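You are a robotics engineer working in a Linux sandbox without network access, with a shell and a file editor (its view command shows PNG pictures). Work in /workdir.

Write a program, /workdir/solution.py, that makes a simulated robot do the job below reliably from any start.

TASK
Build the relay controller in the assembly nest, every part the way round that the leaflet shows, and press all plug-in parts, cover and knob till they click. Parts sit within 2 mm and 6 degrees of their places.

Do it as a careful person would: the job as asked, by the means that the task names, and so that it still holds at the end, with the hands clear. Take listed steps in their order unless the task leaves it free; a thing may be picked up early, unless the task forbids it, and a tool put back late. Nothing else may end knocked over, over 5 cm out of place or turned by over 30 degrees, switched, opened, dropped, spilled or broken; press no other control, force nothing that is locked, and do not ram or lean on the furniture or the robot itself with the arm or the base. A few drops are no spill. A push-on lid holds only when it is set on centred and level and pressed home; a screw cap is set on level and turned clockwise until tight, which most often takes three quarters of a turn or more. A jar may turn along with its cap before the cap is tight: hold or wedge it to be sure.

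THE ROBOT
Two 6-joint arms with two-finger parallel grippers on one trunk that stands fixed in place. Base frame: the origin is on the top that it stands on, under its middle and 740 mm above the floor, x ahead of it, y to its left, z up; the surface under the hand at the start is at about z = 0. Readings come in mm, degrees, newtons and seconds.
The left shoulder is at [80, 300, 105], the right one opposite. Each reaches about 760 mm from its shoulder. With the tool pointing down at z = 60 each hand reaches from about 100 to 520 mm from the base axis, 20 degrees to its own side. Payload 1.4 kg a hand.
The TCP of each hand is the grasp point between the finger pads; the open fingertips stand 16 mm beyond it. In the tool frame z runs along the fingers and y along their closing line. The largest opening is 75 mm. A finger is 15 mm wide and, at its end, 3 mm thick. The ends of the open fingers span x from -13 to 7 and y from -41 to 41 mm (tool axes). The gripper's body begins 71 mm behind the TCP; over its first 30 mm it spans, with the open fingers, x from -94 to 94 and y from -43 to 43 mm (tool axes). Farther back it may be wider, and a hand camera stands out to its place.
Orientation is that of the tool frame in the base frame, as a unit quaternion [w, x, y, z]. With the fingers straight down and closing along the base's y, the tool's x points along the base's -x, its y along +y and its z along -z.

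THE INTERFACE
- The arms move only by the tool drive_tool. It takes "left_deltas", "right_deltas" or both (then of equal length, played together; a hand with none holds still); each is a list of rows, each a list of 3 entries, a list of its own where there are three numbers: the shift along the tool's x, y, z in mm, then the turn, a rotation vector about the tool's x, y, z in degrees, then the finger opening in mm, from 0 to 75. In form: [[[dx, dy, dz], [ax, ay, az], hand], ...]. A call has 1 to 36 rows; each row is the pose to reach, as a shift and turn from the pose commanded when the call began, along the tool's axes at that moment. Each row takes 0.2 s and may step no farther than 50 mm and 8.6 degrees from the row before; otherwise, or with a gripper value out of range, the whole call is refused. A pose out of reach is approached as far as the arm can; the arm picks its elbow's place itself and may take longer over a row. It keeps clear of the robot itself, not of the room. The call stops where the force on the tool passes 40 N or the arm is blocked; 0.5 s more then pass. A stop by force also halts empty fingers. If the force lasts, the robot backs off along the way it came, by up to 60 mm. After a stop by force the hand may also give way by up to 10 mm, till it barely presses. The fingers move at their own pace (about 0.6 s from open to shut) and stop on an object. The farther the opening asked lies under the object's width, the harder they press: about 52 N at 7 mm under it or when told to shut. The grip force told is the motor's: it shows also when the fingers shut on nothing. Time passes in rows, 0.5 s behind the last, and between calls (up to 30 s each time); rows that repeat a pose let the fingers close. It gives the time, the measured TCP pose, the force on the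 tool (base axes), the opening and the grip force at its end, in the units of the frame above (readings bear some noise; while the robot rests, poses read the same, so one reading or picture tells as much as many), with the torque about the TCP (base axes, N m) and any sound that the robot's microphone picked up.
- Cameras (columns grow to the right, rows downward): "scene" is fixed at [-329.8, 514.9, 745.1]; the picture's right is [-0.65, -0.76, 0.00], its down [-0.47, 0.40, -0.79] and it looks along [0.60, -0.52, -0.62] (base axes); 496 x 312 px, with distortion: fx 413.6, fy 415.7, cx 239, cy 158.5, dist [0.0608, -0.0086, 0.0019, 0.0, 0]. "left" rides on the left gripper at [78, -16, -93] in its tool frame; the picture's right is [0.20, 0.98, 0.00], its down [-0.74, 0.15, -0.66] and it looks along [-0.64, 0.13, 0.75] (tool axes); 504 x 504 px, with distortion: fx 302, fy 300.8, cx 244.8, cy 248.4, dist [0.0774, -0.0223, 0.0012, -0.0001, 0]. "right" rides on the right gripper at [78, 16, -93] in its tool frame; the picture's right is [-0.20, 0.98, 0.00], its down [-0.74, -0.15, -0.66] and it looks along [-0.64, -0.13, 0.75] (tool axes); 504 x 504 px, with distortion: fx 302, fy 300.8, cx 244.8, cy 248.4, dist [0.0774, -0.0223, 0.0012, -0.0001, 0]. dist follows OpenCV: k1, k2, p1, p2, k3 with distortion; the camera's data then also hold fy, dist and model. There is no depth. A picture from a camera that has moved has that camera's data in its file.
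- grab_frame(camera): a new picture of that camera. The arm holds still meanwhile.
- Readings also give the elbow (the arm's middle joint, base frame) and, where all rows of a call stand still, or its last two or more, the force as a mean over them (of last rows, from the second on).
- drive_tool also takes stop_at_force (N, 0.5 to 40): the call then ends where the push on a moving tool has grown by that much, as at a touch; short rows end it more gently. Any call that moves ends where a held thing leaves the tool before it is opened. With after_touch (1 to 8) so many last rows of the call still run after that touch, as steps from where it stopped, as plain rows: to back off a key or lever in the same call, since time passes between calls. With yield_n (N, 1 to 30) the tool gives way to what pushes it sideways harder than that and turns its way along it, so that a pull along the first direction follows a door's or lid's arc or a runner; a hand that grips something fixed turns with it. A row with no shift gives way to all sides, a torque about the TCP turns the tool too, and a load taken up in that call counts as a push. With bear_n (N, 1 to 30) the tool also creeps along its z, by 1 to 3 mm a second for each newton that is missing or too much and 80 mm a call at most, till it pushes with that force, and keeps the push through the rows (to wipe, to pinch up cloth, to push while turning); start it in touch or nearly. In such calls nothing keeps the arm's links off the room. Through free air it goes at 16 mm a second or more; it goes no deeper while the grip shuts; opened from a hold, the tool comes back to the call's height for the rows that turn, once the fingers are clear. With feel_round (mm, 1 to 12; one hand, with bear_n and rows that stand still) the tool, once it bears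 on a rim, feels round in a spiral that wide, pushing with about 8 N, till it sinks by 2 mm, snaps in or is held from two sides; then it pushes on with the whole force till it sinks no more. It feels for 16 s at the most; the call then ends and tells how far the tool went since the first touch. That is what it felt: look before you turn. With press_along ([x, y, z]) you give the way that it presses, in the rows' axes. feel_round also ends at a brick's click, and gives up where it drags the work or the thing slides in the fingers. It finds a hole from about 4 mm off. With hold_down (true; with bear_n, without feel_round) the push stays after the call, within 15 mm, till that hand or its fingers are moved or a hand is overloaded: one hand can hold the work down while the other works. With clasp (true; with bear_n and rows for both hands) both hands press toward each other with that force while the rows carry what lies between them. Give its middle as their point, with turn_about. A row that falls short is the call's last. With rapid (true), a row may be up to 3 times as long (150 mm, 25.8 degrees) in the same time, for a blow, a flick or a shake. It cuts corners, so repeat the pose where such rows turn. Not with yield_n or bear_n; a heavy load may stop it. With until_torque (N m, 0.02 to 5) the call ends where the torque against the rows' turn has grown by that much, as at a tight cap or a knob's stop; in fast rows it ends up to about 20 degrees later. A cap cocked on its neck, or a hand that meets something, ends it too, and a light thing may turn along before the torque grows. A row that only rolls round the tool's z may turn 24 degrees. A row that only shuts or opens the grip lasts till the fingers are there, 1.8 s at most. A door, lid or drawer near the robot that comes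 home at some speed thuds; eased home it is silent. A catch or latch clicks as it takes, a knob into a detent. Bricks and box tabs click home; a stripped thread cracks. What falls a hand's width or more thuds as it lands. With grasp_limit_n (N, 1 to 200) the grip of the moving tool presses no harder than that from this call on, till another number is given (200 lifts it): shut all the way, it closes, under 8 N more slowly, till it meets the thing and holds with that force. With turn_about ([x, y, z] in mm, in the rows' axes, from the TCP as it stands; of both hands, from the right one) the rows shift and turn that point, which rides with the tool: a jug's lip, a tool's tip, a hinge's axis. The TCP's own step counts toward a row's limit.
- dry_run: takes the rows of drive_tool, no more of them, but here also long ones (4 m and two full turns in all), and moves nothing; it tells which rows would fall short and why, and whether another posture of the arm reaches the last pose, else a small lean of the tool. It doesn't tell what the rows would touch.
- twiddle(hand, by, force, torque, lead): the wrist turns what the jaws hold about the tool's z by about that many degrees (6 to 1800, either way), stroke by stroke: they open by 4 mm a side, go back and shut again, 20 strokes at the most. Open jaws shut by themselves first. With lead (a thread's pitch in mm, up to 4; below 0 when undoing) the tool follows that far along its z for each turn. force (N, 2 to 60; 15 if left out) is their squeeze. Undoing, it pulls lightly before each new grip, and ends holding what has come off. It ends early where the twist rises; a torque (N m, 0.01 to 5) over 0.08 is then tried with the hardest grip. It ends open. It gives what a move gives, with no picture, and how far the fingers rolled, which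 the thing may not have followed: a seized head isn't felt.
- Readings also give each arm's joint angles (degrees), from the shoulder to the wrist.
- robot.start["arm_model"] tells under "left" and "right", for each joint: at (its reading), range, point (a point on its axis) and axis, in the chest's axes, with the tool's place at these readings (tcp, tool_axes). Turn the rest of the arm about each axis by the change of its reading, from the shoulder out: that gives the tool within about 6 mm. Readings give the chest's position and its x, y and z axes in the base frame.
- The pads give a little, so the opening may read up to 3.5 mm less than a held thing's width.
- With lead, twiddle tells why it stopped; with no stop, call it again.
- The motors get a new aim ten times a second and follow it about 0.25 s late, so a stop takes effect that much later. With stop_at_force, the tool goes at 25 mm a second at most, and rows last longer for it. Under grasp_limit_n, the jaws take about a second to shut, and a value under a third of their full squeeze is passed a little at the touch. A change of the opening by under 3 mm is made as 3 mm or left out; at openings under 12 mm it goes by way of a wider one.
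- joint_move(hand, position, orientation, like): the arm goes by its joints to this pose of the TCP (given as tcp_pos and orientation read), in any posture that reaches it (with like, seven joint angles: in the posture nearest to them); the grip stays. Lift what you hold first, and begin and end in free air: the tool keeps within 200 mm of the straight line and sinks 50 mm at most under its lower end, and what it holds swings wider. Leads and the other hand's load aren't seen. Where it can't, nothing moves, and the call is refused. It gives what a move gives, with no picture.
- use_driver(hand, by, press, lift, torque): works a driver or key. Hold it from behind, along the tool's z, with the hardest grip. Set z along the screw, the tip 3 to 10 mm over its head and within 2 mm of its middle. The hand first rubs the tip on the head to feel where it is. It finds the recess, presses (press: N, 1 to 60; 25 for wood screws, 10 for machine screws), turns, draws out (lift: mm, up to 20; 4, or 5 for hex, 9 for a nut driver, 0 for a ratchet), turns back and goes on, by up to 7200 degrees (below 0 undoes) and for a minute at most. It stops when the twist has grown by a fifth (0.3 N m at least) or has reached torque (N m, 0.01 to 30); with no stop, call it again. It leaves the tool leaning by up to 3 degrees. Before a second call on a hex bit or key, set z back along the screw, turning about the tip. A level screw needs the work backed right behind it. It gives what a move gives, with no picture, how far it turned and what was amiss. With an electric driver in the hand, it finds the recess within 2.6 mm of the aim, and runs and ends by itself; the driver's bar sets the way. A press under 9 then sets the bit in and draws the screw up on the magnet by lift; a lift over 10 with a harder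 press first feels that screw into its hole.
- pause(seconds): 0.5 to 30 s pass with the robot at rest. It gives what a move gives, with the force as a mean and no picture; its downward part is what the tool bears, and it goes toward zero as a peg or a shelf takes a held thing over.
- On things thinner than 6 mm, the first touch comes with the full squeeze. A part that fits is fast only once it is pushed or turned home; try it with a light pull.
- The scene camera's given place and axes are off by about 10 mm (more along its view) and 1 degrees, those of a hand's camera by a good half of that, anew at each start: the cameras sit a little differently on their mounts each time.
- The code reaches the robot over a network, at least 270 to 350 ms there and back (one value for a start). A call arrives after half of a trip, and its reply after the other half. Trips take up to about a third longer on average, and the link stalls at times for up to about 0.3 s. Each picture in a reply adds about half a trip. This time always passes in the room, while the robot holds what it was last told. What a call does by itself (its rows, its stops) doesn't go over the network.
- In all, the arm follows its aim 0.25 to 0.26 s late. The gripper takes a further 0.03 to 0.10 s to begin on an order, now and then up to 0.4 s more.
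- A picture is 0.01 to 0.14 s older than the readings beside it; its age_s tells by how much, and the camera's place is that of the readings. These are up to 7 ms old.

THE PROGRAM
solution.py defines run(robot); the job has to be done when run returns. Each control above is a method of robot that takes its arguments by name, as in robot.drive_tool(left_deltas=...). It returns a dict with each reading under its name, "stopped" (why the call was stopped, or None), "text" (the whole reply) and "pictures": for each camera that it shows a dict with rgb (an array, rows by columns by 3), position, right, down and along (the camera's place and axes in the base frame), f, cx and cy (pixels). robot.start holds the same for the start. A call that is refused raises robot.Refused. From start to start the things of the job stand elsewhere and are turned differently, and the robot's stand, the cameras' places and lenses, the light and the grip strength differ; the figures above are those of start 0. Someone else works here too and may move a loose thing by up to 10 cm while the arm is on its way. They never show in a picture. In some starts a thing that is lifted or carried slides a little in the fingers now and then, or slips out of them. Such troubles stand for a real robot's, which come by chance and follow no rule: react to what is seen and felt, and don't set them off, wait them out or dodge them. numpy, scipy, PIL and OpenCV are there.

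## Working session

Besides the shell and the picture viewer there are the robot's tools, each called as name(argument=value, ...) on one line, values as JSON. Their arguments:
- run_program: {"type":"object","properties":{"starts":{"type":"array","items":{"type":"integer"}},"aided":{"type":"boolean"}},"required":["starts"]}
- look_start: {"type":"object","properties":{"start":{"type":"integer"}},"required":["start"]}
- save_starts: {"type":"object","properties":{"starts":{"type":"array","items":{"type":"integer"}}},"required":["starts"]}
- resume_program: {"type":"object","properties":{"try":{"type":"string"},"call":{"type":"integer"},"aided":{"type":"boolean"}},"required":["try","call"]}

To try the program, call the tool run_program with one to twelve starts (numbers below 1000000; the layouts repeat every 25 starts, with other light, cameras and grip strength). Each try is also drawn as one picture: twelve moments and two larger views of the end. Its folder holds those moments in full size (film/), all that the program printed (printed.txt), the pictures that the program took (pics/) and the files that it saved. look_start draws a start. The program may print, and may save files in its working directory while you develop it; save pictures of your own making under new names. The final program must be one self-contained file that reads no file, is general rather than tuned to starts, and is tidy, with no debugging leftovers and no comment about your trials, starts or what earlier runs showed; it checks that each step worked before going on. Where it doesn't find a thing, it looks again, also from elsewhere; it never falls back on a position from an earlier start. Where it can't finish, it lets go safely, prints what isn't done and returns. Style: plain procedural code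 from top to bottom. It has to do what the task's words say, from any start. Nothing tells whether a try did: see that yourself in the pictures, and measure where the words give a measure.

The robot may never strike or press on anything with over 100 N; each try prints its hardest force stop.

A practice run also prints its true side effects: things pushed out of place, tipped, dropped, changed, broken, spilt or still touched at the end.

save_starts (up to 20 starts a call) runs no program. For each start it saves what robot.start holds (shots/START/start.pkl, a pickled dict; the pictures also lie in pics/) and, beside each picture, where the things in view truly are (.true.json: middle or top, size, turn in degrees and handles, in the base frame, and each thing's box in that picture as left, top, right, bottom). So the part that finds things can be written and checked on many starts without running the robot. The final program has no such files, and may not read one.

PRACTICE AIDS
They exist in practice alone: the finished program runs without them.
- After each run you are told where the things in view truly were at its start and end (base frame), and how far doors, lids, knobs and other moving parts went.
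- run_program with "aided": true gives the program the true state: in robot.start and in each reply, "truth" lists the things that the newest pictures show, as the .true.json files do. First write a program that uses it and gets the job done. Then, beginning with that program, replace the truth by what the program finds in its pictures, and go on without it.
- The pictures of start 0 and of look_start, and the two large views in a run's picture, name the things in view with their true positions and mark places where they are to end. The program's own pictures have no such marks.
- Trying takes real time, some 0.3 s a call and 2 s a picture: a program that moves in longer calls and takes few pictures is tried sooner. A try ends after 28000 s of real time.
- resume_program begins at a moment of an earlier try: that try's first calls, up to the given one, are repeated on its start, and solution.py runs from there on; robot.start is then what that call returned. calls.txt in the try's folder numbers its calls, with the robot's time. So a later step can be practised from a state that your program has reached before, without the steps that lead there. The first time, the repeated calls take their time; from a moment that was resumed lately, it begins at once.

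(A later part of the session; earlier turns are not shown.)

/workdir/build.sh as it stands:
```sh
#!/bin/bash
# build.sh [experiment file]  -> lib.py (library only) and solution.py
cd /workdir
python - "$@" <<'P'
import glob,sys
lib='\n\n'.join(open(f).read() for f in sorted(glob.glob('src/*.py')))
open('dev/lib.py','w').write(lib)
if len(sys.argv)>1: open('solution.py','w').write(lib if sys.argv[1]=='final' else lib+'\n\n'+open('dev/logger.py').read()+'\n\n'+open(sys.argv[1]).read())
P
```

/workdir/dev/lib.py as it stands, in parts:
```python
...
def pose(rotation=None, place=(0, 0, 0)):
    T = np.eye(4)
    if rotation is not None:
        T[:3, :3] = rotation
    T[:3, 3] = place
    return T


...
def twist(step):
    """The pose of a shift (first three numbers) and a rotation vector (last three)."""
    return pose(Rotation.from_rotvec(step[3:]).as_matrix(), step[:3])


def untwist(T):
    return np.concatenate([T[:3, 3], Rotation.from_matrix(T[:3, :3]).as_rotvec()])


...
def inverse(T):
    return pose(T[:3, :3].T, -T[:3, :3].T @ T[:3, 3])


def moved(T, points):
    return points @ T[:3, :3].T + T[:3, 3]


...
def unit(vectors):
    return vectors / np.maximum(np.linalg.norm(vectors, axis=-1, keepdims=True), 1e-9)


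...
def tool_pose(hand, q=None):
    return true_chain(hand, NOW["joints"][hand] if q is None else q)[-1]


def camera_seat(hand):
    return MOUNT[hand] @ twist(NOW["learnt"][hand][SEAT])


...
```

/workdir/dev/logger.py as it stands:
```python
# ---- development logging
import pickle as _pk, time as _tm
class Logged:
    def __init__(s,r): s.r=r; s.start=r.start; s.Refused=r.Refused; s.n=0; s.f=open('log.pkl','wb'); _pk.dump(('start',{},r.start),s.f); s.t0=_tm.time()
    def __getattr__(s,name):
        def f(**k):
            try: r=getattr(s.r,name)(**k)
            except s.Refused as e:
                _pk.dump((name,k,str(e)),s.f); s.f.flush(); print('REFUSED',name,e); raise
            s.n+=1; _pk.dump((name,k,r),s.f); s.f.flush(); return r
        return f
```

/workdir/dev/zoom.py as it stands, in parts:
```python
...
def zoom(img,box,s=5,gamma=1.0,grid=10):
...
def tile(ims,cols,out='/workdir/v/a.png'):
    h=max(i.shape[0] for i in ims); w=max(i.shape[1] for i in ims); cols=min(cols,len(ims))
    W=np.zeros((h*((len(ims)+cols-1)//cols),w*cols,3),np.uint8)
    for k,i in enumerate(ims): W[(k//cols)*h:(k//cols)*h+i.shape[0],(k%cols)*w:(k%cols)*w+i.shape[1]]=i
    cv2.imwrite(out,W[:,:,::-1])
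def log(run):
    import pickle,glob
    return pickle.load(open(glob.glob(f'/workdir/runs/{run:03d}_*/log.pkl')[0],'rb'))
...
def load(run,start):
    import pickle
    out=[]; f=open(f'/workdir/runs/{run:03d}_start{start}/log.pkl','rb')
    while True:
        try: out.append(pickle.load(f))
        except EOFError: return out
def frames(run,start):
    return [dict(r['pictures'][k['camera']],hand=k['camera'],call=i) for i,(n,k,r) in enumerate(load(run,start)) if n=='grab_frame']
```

View /workdir/v/a.png

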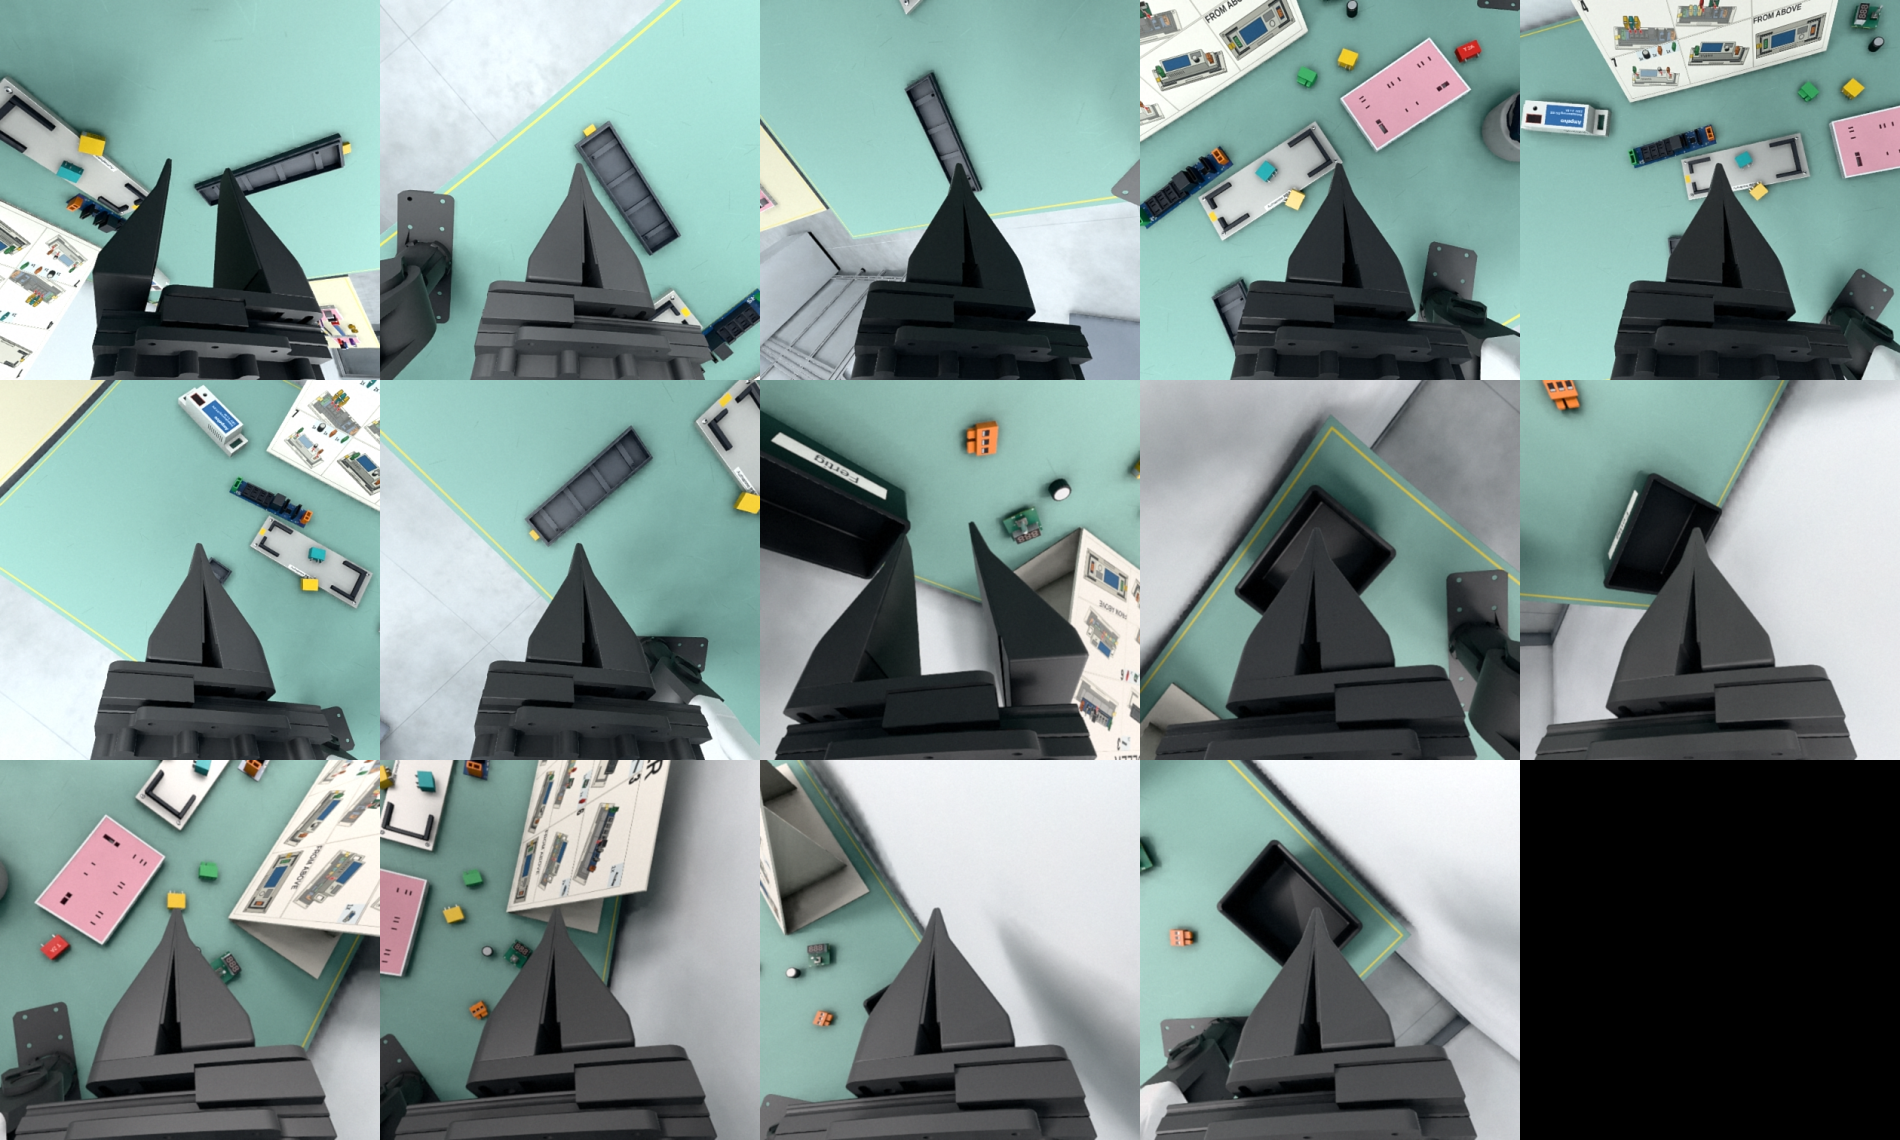

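```bash
cd /workdir/src
cat > 30_shapes.py <<'E'
# ---------------------------------------------------------------- shapes
# A shape is a set of coloured convex solids with its origin in the middle of its underside.
# Parts share the nest's axes: x along it, away from the yellow mark, and y away from its label.

COLOURS = {"mat": (120, 180, 160), "pale": (205, 205, 205), "dark": (45, 48, 55), "yellow": (225, 195, 40),
           "orange": (225, 125, 35), "red": (190, 40, 35), "teal": (40, 165, 175), "green": (60, 170, 100),
           "pcb": (25, 115, 80), "blue": (25, 70, 130), "pink": (225, 160, 185),
           "hole": (5, 5, 5), "steel": (175, 185, 185)}
PAINTS = list(COLOURS)
PALETTE = np.array(list(COLOURS.values()), float)


def box(x, y, z):
    """Corners of a box; each extent is a pair, or one number for as much to both sides of zero."""
    return list(itertools.product(*[(-e, e) if np.isscalar(e) else e for e in (x, y, z)]))


def span(middle, half):
    return middle - half, middle + half


def drum(x, y, radius, z, sides=20):
    angles = np.arange(sides) * 2 * np.pi / sides
    return [(x + radius * np.cos(a), y + radius * np.sin(a), height) for a in angles for height in z]


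def patch(x, y, z):
    return box(x, y, (z - 0.1, z + 0.05))


def pin(half, y, top, tip=(1, 0.4, 1.5)):
    return box(half, y, (tip[2], top + 0.1)) + box(half - tip[0], (y[0] + tip[1], y[1] - tip[1]), (0, 0))


def ring(x, half_x, half_y, profile):
    """Four bars round a rectangle; the profile gives (distance in from the outside, height)."""
    return [bar for s in (-1, 1) for bar in (
        [(x + s * (half_x - d), y, z) for y in (-half_y, half_y) for d, z in profile],
        [(x + u, s * (half_y - d), z) for u in (-half_x, half_x) for d, z in profile])]


def nest_solids():
    stop = [(0, 8), (7.4, 8), (7.4, 15.3), (2.45, 15.3), (0, 12.8)]
    solids = [(box(124.7, 44.8, (7.9, 8)), "pale"), (patch((-123, -113), 8, 8), "yellow")]
    solids += [([(sx * x, sy * (28.6 + d), z) for x in (62, 110) for d, z in stop], "dark")
               for sx in (-1, 1) for sy in (-1, 1)]
    return solids + [([(sx * (102.6 + d), y, z) for y in ys for d, z in stop], "dark")
                     for sx, ys in ((1, (-28.6, 28.6)), (-1, (10, 28.6)), (-1, (-28.6, -10)))]


def base_solids():
    bars = [box(102, 28, (0, 2))] + ring(0, 102, 28, [(0, 0), (5, 0), (5, 8), (0, 8)])
    bars += ring(0, 99.1, 25.1, [(0, 8), (0, 11.75), (2.1, 13.3), (2.1, 8)])
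    bars += [box(span(x, 4), 23.1, (1, 5.2)) for x in (-74, -25, 25, 74)]
    bars += [drum(x, -16, 2, (1, 9.6), 8) + [(x, -16, 12)] for x in (-74, 74)]
    return [(bar, "dark") for bar in bars] + [(box((-110.7, -102), 7.7, (0.3, 5.4)), "yellow")]


def board_solids():
    solids = [(box(96, 22, (1.5, 1.6)), "blue"), (box(span(-88, 6), 16, (1.6, 18)), "green"),
              (box(span(88, 6), 12.5, (1.6, 18)), "orange"), (box(span(14.4, 10.8), 13.7, (1.6, 26.3)), "dark")]
    solids += [(box(span(x, 3.5), 15, (1.6, 22)), "dark") for x in (34, 62)]
    rim = [(0, 8), (2.2, 8), (2.2, 9.1), (0.3, 11.3), (0, 11.3)]
    for x, half_x, half_y, slot, ys in [(x, 9.1, 17.2, 4, (-10, 3, 10)) for x in RELAY_XS] + [(FUSE_X, 7.3, 18.8, 3, (-10, 10))]:
        solids += [(bar, "dark") for bar in [box(span(x, half_x), half_y, (1.6, 8))] + ring(x, half_x, half_y, rim)]
        solids += [(patch(span(x, slot), span(y, 1.2), 8), "hole") for y in ys]
    return solids


def cover_solids():
    solids = [(box(102, 28, (0, 13.75)), "pale"), (box(73, 28, (0, 38.3)), "pale"), (patch((-66, 22), 22, 38.3), "blue"),
              (patch((30.3, 66.2), (0.6, 20.6), 38.3), "dark"), (drum(48, -12, 5.3, (38.2, 38.35), 16), "dark")]
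    solids += [(patch(x, 17.3, 13.75), "dark") for x in ((80.6, 95.2), (-95.2, -80.6))]
    return solids + [(box(span(-62.8 + 6 * k, 1), 28.05, (16.8, 29.7)), "dark") for k in range(9)]


def relay_solids(paint):
    return ([(box(6.25, 14.5, (6, 30)), paint), (patch(6.2, (-13.7, -8.5), 30), "pale")]
            + [(pin(3.5, span(y, 0.75), 6), "steel") for y in (-10, 3, 10)])


def fuse_solids():
    return [(box(4.7, 16, (5.7, 27)), "red")] + [(pin(3, span(y, 0.5), 5.7), "steel") for y in (-10, 10)]


def plug_solids(paint, half, prongs, poles):
    solids = [(box(6.4, half, (8.2, 27)), paint)] + [(pin(3, y, 8.2, (0.6, 0.6, 1.2)), paint) for y in prongs]
    for y in (np.arange(poles) - (poles - 1) / 2) * 7.6:
        solids += [(box((6.3, 6.45), span(y, 2.5), (15.4, 20)), "hole"), (drum(0, y, 2.6, (26.9, 27.1), 10), "steel")]
    return solids


def display_solids():
    return [(box(20, 22, (8, 9.6)), "pcb"), (box(15.8, (3, 18.8), (9.6, 20.3)), "pale"), (patch(15.6, (3.2, 18.6), 20.3), "dark"),
            (box(6, (-18, -6), (9.6, 15.2)), "steel"), (drum(0, -12, 2.8, (15.2, 35), 12), "steel"),
            (box(span(-14, 0.5), 12, (0, 8)), "dark"), (box(span(14, 0.5), 12, (0, 8)), "dark")]


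def finger_solids(gap):
    sections = [[(x, gap / 2 + y, z) for x in (back, 6.7 - 0.5 * (z == 16)) for y in (inner, outer)]
                for z, back, inner, outer in FINGER]
    return [([(x, s * y, z) for x, y, z in a + b], "dark") for a, b in zip(sections, sections[1:]) for s in (-1, 1)]


def hull(points):
    """The planes and the edges of the convex solid round some points."""
    shell = ConvexHull(points)
    planes, face = np.unique(np.round(shell.equations, 5) + 0.0, axis=0, return_inverse=True)
    edges = {tuple(sorted(np.delete(corners, k))) for i, corners in enumerate(shell.simplices) for k in range(3)
             if face[i] != face[shell.neighbors[i, k]]}
    return planes, shell.points[np.array(sorted(edges))]


def hulls(solids):
    """The planes of several solids in one table, with the row at which each solid begins."""
    planes = [hull(np.array(points, float))[0] for points in solids]
    return np.vstack(planes), np.cumsum([0] + [len(p) for p in planes[:-1]])


def make_shape(solids, step, body=None, bulk=None):
    """Tables for drawing a shape, for finding it in pictures and for keeping clear of it.

    body is the box that its outline follows; bulk are simpler solids to keep clear of.
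    """
    corners = np.vstack([points for points, _ in solids])
    body = corners if body is None else np.array(body, float)
    low, high = body.min(0), body.max(0)
    planes, firsts = hulls([points for points, _ in solids])
    shape = dict(planes=planes, solid=np.searchsorted(firsts, np.arange(len(planes)), "right") - 1,
                 paint=np.array([PAINTS.index(paint) for _, paint in solids]), middle=(low + high) / 2, half=(high - low) / 2,
                 corners=np.array(box(*zip(corners.min(0), corners.max(0)))), radius=np.linalg.norm(high - low) / 2)
    shape["bulk"] = hulls([shape["corners"]] if bulk is None else bulk)
    dots = []
    for a, b in np.vstack([hull(np.array(points, float))[1] for points, _ in solids]):
        length = np.linalg.norm(b - a)
        count = max(1, int(length / step))
        along = (np.arange(count)[:, None] + 0.5) / count
        dots.append(np.hstack([a + (b - a) * along, np.tile((b - a) / length, (count, 1)), np.minimum(along, 1 - along) * length]))
    shape["dots"] = np.vstack(dots)
    return shape


# Finger sections in the tool frame: z, x of the sloping back, and y of the inner and outer face.
FINGER = [(16, -4.4, 0.1, 2.4), (14, -6, 0, 3.1), (0, -18.6, 0.1, 5.5), (-11.5, -28.9, 0.8, 7.6),
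          (-30, -45.6, 1.9, 15.4), (-50, -68, 3.1, 23.8), (-62, -94, 4.5, 25)]
RELAY_XS, FUSE_X = (-59, -41, -23), -6.5
LEAFLET = [(x, y, z) for x in (-210, 210) for y, z in ((-96.5, 0), (38, 265), (40, 264), (-94.5, 0))]

SHAPES = {
    "nest": make_shape(nest_solids(), 1.2, box(124.7, 44.8, (0, 8)), [box(124.7, 44.8, (0, 8))] + [s for s, _ in nest_solids()[2:]]),
    "base": make_shape(base_solids(), 1.2, box(102, 28, (0, 10))),
    "board": make_shape(board_solids(), 0.8, box(96, 22, (0, 10)), [box(96, 22, (0, 1.6))] + [s for s, _ in board_solids()[1:6]]
                        + [box((-68, 1), 18.8, (0, 11.3))]),
    "cover": make_shape(cover_solids(), 1.0, None, [s for s, _ in cover_solids()[:2]]),
    "yellow relay": make_shape(relay_solids("yellow"), 0.5, box(6.25, 14.5, (6, 30))),
    "teal relay": make_shape(relay_solids("teal"), 0.5, box(6.25, 14.5, (6, 30))),
    "fuse": make_shape(fuse_solids(), 0.5, box(4.7, 16, (5.7, 27))),
    "orange plug": make_shape(plug_solids("orange", 12, [(-10, -3.7), (-0.6, 9.8)], 3), 0.5),
    "green plug": make_shape(plug_solids("green", 15.5, [(-13.3, -6.9), (-3.9, 13.4)], 4), 0.5),
    "display": make_shape(display_solids(), 0.5, box(20, 22, (8, 12)), [box(20, 22, (0, 9.6)), box(15.8, (3, 18.8), (9, 20.3)),
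                                                                        box(3, span(-12, 3), (9, 35))]),
    "knob": make_shape([(drum(0, 0, 10, (0, 16)), "dark"), (drum(0, 0, 8, (15.9, 16.1)), "pale")], 0.5),
    "tray": make_shape([(box(88, 56, (0, 14)), "pale"), (patch(85, 53, 14), "pink")], 2.0),
    "bin": make_shape([(box(75, 55, (0, 60)), "dark")], 2.0),
    "leaflet": make_shape([(LEAFLET, "pale")], 3.0, None, [LEAFLET + box(190, (0, 96.5), (0, 0))]),
}
FINGER_SHAPES = {}


def finger_shape(gap):
    gap = -1.4 if gap < 0.5 else round(gap * 5) / 5
    if gap not in FINGER_SHAPES:
        shape = make_shape(finger_solids(gap), 0.7)
        shape["dots"] = shape["dots"][(shape["dots"][:, 2] > -46) & (shape["dots"][:, 0] > -42)]
        FINGER_SHAPES[gap] = shape
    return FINGER_SHAPES[gap]
E
cat > 40_vision.py <<'E'
# ---------------------------------------------------------------- seeing
# A picture is the robot's dict with a few more entries. A scene is a list of (shape, pose).

def project(picture, points):
    """Pixels of points given in the camera's frame."""
    depth = np.maximum(points[..., 2], 1)
    x, y = points[..., 0] / depth, points[..., 1] / depth
    k1, k2, p1, p2 = picture["dist"][:4]
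    r = np.minimum(x * x + y * y, 2.0)
    gain = 1 + k1 * r + k2 * r * r
    return np.stack([picture["f"] * (x * gain + 2 * p1 * x * y + p2 * (r + 2 * x * x)) + picture["cx"],
                     picture["fy"] * (y * gain + p1 * (r + 2 * y * y) + 2 * p2 * x * y) + picture["cy"]], -1)


def rays(picture, pixels):
    """Directions in the camera's frame, with z = 1, of some pixels."""
    lens = np.array([[picture["f"], 0, picture["cx"]], [0, picture["fy"], picture["cy"]], [0, 0, 1]])
    flat = cv2.undistortPoints(np.array(pixels, float).reshape(-1, 1, 2), lens, np.array(picture["dist"], float))[:, 0]
    return np.column_stack([flat, np.ones(len(flat))])


def camera_pose(picture):
    return tool_pose(picture["hand"], picture["joints"]) @ camera_seat(picture["hand"])


def cast(scene, directions):
    """Depth, paint, face normal and scene index of what rays meet; the scene is in the camera's frame."""
    count = len(directions)
    nearness, paint = np.full(count, 1e-6, np.float32), np.zeros(count, int)
    normal, owner = np.zeros((count, 3)), np.full(count, -1)
    columns = directions.T.astype(np.float32)
    for index, (shape, T) in enumerate(scene):
        normals = shape["planes"][:, :3] @ T[:3, :3].T
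        reach = normals @ T[:3, 3] - shape["planes"][:, 3]
        front = reach < 0
        if not front.any():
            continue
        scaled = (normals / reach[:, None]).astype(np.float32)
        entries = scaled[front] @ columns
        solids, firsts = np.unique(shape["solid"][front], return_index=True)
        enter = np.minimum.reduceat(entries, firsts)
        leave = np.maximum.reduceat(scaled[~front] @ columns, np.unique(shape["solid"][~front], return_index=True)[1])
        enter[enter < leave[solids]] = 0
        hit = enter.max(0) > nearness
        solid = solids[enter[:, hit].argmax(0)]
        nearness[hit], owner[hit], paint[hit] = enter[:, hit].max(0), index, shape["paint"][solid]
        normal[hit] = normals[front][np.where(shape["solid"][front][:, None] == solid, entries[:, hit], 9).argmin(0)]
    return 1 / nearness, paint, normal, owner


def overlapping(picture, scene, pixels):
    """Those members of a scene in the camera's frame that may show among some pixels."""
    low, high = pixels.min(0) - 6, pixels.max(0) + 6
    kept = []
    for shape, T in scene:
        corners = moved(T, shape["corners"])
        outline = project(picture, corners)
        if corners[:, 2].max() > 0 and (corners[:, 2].min() < 10 or (outline.max(0) > low).all() and (outline.min(0) < high).all()):
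            kept.append((shape, T))
    return kept


def edge_samples(picture, shape, T, others):
    """Points on those edges of a shape that should show, with the change of colour across each."""
    dots = shape["dots"]
    points, tangents = moved(T, dots[:, :3]), dots[:, 3:6] @ T[:3, :3].T
    pixels = project(picture, points)
    along = project(picture, points + 0.1 * tangents) - pixels
    scale = np.linalg.norm(along, axis=1) * 10
    run = np.cumsum(scale * np.linalg.norm(np.diff(dots[:, :3], axis=0, prepend=0), axis=1).clip(0, 3))
    spaced = np.diff(run // max(2.5, run[-1] / 2500), prepend=-1) > 0
    inside = (points[:, 2] > 20) & (pixels > 4).all(1) & (pixels < np.array(picture["rgb"].shape[1::-1]) - 5).all(1)
    index = np.flatnonzero(inside & spaced & (dots[:, 6] * scale > 0.9))
    if "hidden" in picture:
        index = index[~picture["hidden"][pixels[index, 1].astype(int), pixels[index, 0].astype(int)]]
    if len(index) < 6:
        return None
    scene = [(shape, T)] + overlapping(picture, others, pixels[index])
    index = index[cast(scene, points[index] / points[index, 2:])[0] > points[index, 2] - 0.25]
    if len(index) < 6:
        return None
    across = unit(along[index])[:, ::-1] * (-1, 1)
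    sight, aside = points[index] / points[index, 2:], np.column_stack([across, np.zeros(len(index))]) / picture["f"]
    (depth_a, paint_a, normal_a, owner_a), (depth_b, paint_b, normal_b, owner_b) = (cast(scene, sight + s * aside) for s in (-0.4, 0.4))
    coloured = paint_a != paint_b
    folded = ((normal_a * normal_b).sum(1) < 0.85) | (np.abs(depth_a - depth_b) > 2.5)
    width = np.where(coloured, 1.4, 3.0)[:, None]
    alone = (cast(scene, sight - width * aside)[1] == paint_a) & (cast(scene, sight + width * aside)[1] == paint_b)
    keep = (coloured | folded) & alone & ((owner_a == 0) | (owner_b == 0))
    if keep.sum() < 6:
        return None
    return dict(points=dots[index[keep], :3], pixels=pixels[index[keep]], across=across[keep], coloured=coloured[keep],
                change=unit(PALETTE[paint_b] - PALETTE[paint_a])[keep])


def find_edges(picture, samples, reach):
    """Adds to each sample the offsets and strengths of the best edges within reach pixels across it."""
    offsets = np.arange(-reach - 1, reach + 1.01, 0.5)
    line = samples["pixels"][:, None] + samples["across"][:, None] * offsets[:, None]
    along = samples["across"][:, None, ::-1] * (1, -1)
    profile = sum(cv2.remap(picture["colour"], (line + k * along).astype(np.float32), None, cv2.INTER_CUBIC,
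                            borderMode=cv2.BORDER_REPLICATE) for k in (-1, 0, 1)) / 3
    slope = (profile[:, 3:] + profile[:, 2:-1] - profile[:, 1:-2] - profile[:, :-3]) / 2
    offsets = (offsets[3:] + offsets[:-3]) / 2
    score = np.where(samples["coloured"][:, None], (slope * samples["change"][:, None]).sum(2), np.linalg.norm(slope, axis=2))
    middle = score[:, 1:-1]
    peaks = np.where((middle > score[:, :-2]) & (middle >= score[:, 2:]) & (middle > 2), middle, 0)
    best, row = np.argsort(-peaks, 1)[:, :4], np.arange(len(peaks))[:, None]
    a, b, c = score[row, best], score[row, best + 1], score[row, best + 2]
    samples["offsets"] = offsets[best + 1] + 0.5 * np.clip(0.5 * (a - c) / np.minimum(a - 2 * b + c, -1e-6), -0.5, 0.5)
    strength = peaks[row, best]
    samples["strength"] = strength / (strength.max(1, keepdims=True) + 1e-6) * strength / (strength + 8)


def match_edges(samples, expected, width):
    """For each sample, the offset of the edge that it most likely belongs to, and how sure that is."""
    weights = samples["strength"] * np.exp(-0.5 * ((samples["offsets"] - expected[:, None]) / width) ** 2)
    total = weights.sum(1)
    return (weights * samples["offsets"]).sum(1) / (total + 1e-12), total / (total + 0.1)


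def fit(views, shape, T, spread, widths=(4, 2, 1.2, 0.8), frame=None):
    """Draws a shape onto the edges in some views, each a (picture, camera pose, scene of other things).

    spread tells how far T may be off, in mm and degrees along the axes of frame.
    Gives the pose, the share of the edges that were found, and per view the points at which they were.
    """
    frame = pose(None, moved(T, shape["middle"])) if frame is None else frame
    local = inverse(frame) @ T
    stiffness = np.diag(np.concatenate([spread[:3], np.radians(spread[3:])]) ** -2.0)
    state = np.zeros(6)
    for width in widths:
        terms = []
        for picture, camera, others in views:
            back = inverse(camera)
            carrier = back @ frame @ twist(state)
            samples = edge_samples(picture, shape, carrier @ local, [(s, back @ P) for s, P in others])
            if samples is not None:
                find_edges(picture, samples, int(2.5 * width + 1))
                points = moved(local, samples["points"])
                seen = moved(carrier, points)
                pull = np.column_stack([samples["across"], -(samples["across"] * seen[:, :2]).sum(1) / seen[:, 2]])
                pull = pull * picture["f"] / seen[:, 2:] @ carrier[:3, :3]
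                terms.append((picture, samples, np.hstack([pull, np.cross(points, pull)])))
        if not terms:
            return T, 0.0, []
        step = np.zeros(6)
        for narrow in np.linspace(width, 0.55 * width, 6):
            matrix, vector = stiffness.copy(), -stiffness @ state
            for _, samples, slopes in terms:
                target, weight = match_edges(samples, slopes @ step, narrow)
                weight = weight * np.where(samples["coloured"], 1, 0.5) / (6 * max(narrow, 0.6) ** 2)
                matrix += slopes.T @ (slopes * weight[:, None])
                vector += slopes.T @ (weight * target)
            step = np.linalg.solve(matrix, vector)
        state = untwist(twist(state) @ twist(step))
    shares, found = [], []
    for picture, samples, slopes in terms:
        weight = match_edges(samples, slopes @ step, 0.6)[1][samples["coloured"]]
        shares.append(weight)
        found.append((picture, samples["points"][samples["coloured"]][weight > 0.5]))
    shares = np.concatenate(shares)
    return frame @ twist(state) @ local, shares.sum() / (len(shares) + 3), found
E
cd ..; ./build.sh; cd dev; cat > dbg.py <<'E'
from lib import *
import lib,pickle,time,sys
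from zoom import zoom,tile,load,frames
np.set_printoptions(precision=2,suppress=True,linewidth=200)
def overlay(pic,scene,cam=None,box=None,s=400,gamma=.8,ks=None,pad=10):
    cam=camera_pose(pic) if cam is None else cam; sc=[(m,inverse(cam)@T) for m,T in scene]
    SS=[edge_samples(pic,*sc[k],sc[:k]+sc[k+1:]) for k in (ks or range(len(sc)))]; SS=[S for S in SS if S is not None]
    if box is None:
        if SS: p=np.vstack([S['pixels'] for S in SS]); box=np.r_[p.min(0)-pad,p.max(0)+pad].astype(int)
        else: box=np.array([0,0,504,504])
    box=np.array(box)
    if s>50: s=s/max(box[2]-box[0],box[3]-box[1])
    im=zoom(pic['rgb'],[int(b) for b in box],s,gamma,grid=0)
    for S in SS:
        for p,h in zip((S['pixels']-box[:2]+.5)*s-.5,S['coloured']): cv2.circle(im,(int(p[0]*16),int(p[1]*16)),12,(255,0,255) if h else (0,255,255),-1,cv2.LINE_AA,4)
    return im
def label(im,t): cv2.putText(im,str(t),(3,14),0,.5,(255,0,0),1); return im
class Start:
    def __init__(s,L): s.start=L[0][2]
E
python - <<'E'
import time; t=time.time()
from dbg import *; print(time.time()-t,{k:len(s['dots']) for k,s in SHAPES.items()})
# mat colour and white per picture
for n in (0,1,2,3,4,5,8,9,10,12,16,21):
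    F=frames(11,n); out=[]
    for h in (0,1):
        M=[];W=[]
        for f in F[h::2]:
            c=f['rgb'][::3,::3].reshape(-1,3).astype(float); g=(c[:,1]>c[:,0]*1.15)&(c[:,1]>70)&(c[:,1]>c[:,2]*.98)&(c[:,2]>c[:,0])
            if g.mean()>.1: M.append(np.median(c[g],0))
            w=(c.min(1)>150)&(c.max(1)<245)&(c.max(1)-c.min(1)<30)
            if w.mean()>.02: W.append(np.median(c[w],0))
        M=np.array(M);W=np.array(W); out+=[np.median(M[:,[0,2]]/M[:,1:2],0),(M[:,[0,2]]/M[:,1:2]).std(0),M[:,1].min(),M[:,1].max(),np.median(W[:,[0,2]]/W[:,1:2],0),'|']
    print(n,*out)
E
```

```text
0.6566746234893799 {'nest': 2709, 'base': 5504, 'board': 7310, 'cover': 5800, 'yellow relay': 1078, 'teal relay': 1078, 'fuse': 732, 'orange plug': 1334, 'green plug': 1624, 'display': 2796, 'knob': 1100, 'tray': 1160, 'bin': 640, 'leaflet': 958}
0 [0.72 0.94] [0. 0.] 153.0 176.0 [0.94 0.93] | [0.73 0.94] [0.01 0.  ] 147.0 176.0 [0.95 0.99] |
1 [0.73 0.97] [0. 0.] 141.0 170.0 [0.96 0.99] | [0.73 0.96] [0.01 0.  ] 160.0 177.0 [0.95 1.04] |
2 [0.74 0.95] [0.01 0.  ] 171.0 221.0 [0.96 0.99] | [0.78 0.95] [0.01 0.  ] 138.0 194.0 [0.99 1.01] |
3 [0.74 1.  ] [0.01 0.  ] 159.0 225.0 [0.96 1.03] | [0.77 0.99] [0.01 0.  ] 160.0 221.0 [0.97 1.05] |
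4 [0.76 0.93] [0.01 0.  ] 159.0 201.0 [0.96 0.99] | [0.76 0.96] [0.01 0.  ] 162.0 214.0 [0.95 1.02] |
5 [0.77 0.94] [0.01 0.  ] 150.0 180.0 [0.98 0.97] | [0.76 0.97] [0.01 0.  ] 147.0 188.0 [0.96 1.04] |Traceback (most recent call last):
  File "<stdin>", line 13, in <module>
IndexError: too many indices for array: array is 1-dimensional, but 2 were indexed
```

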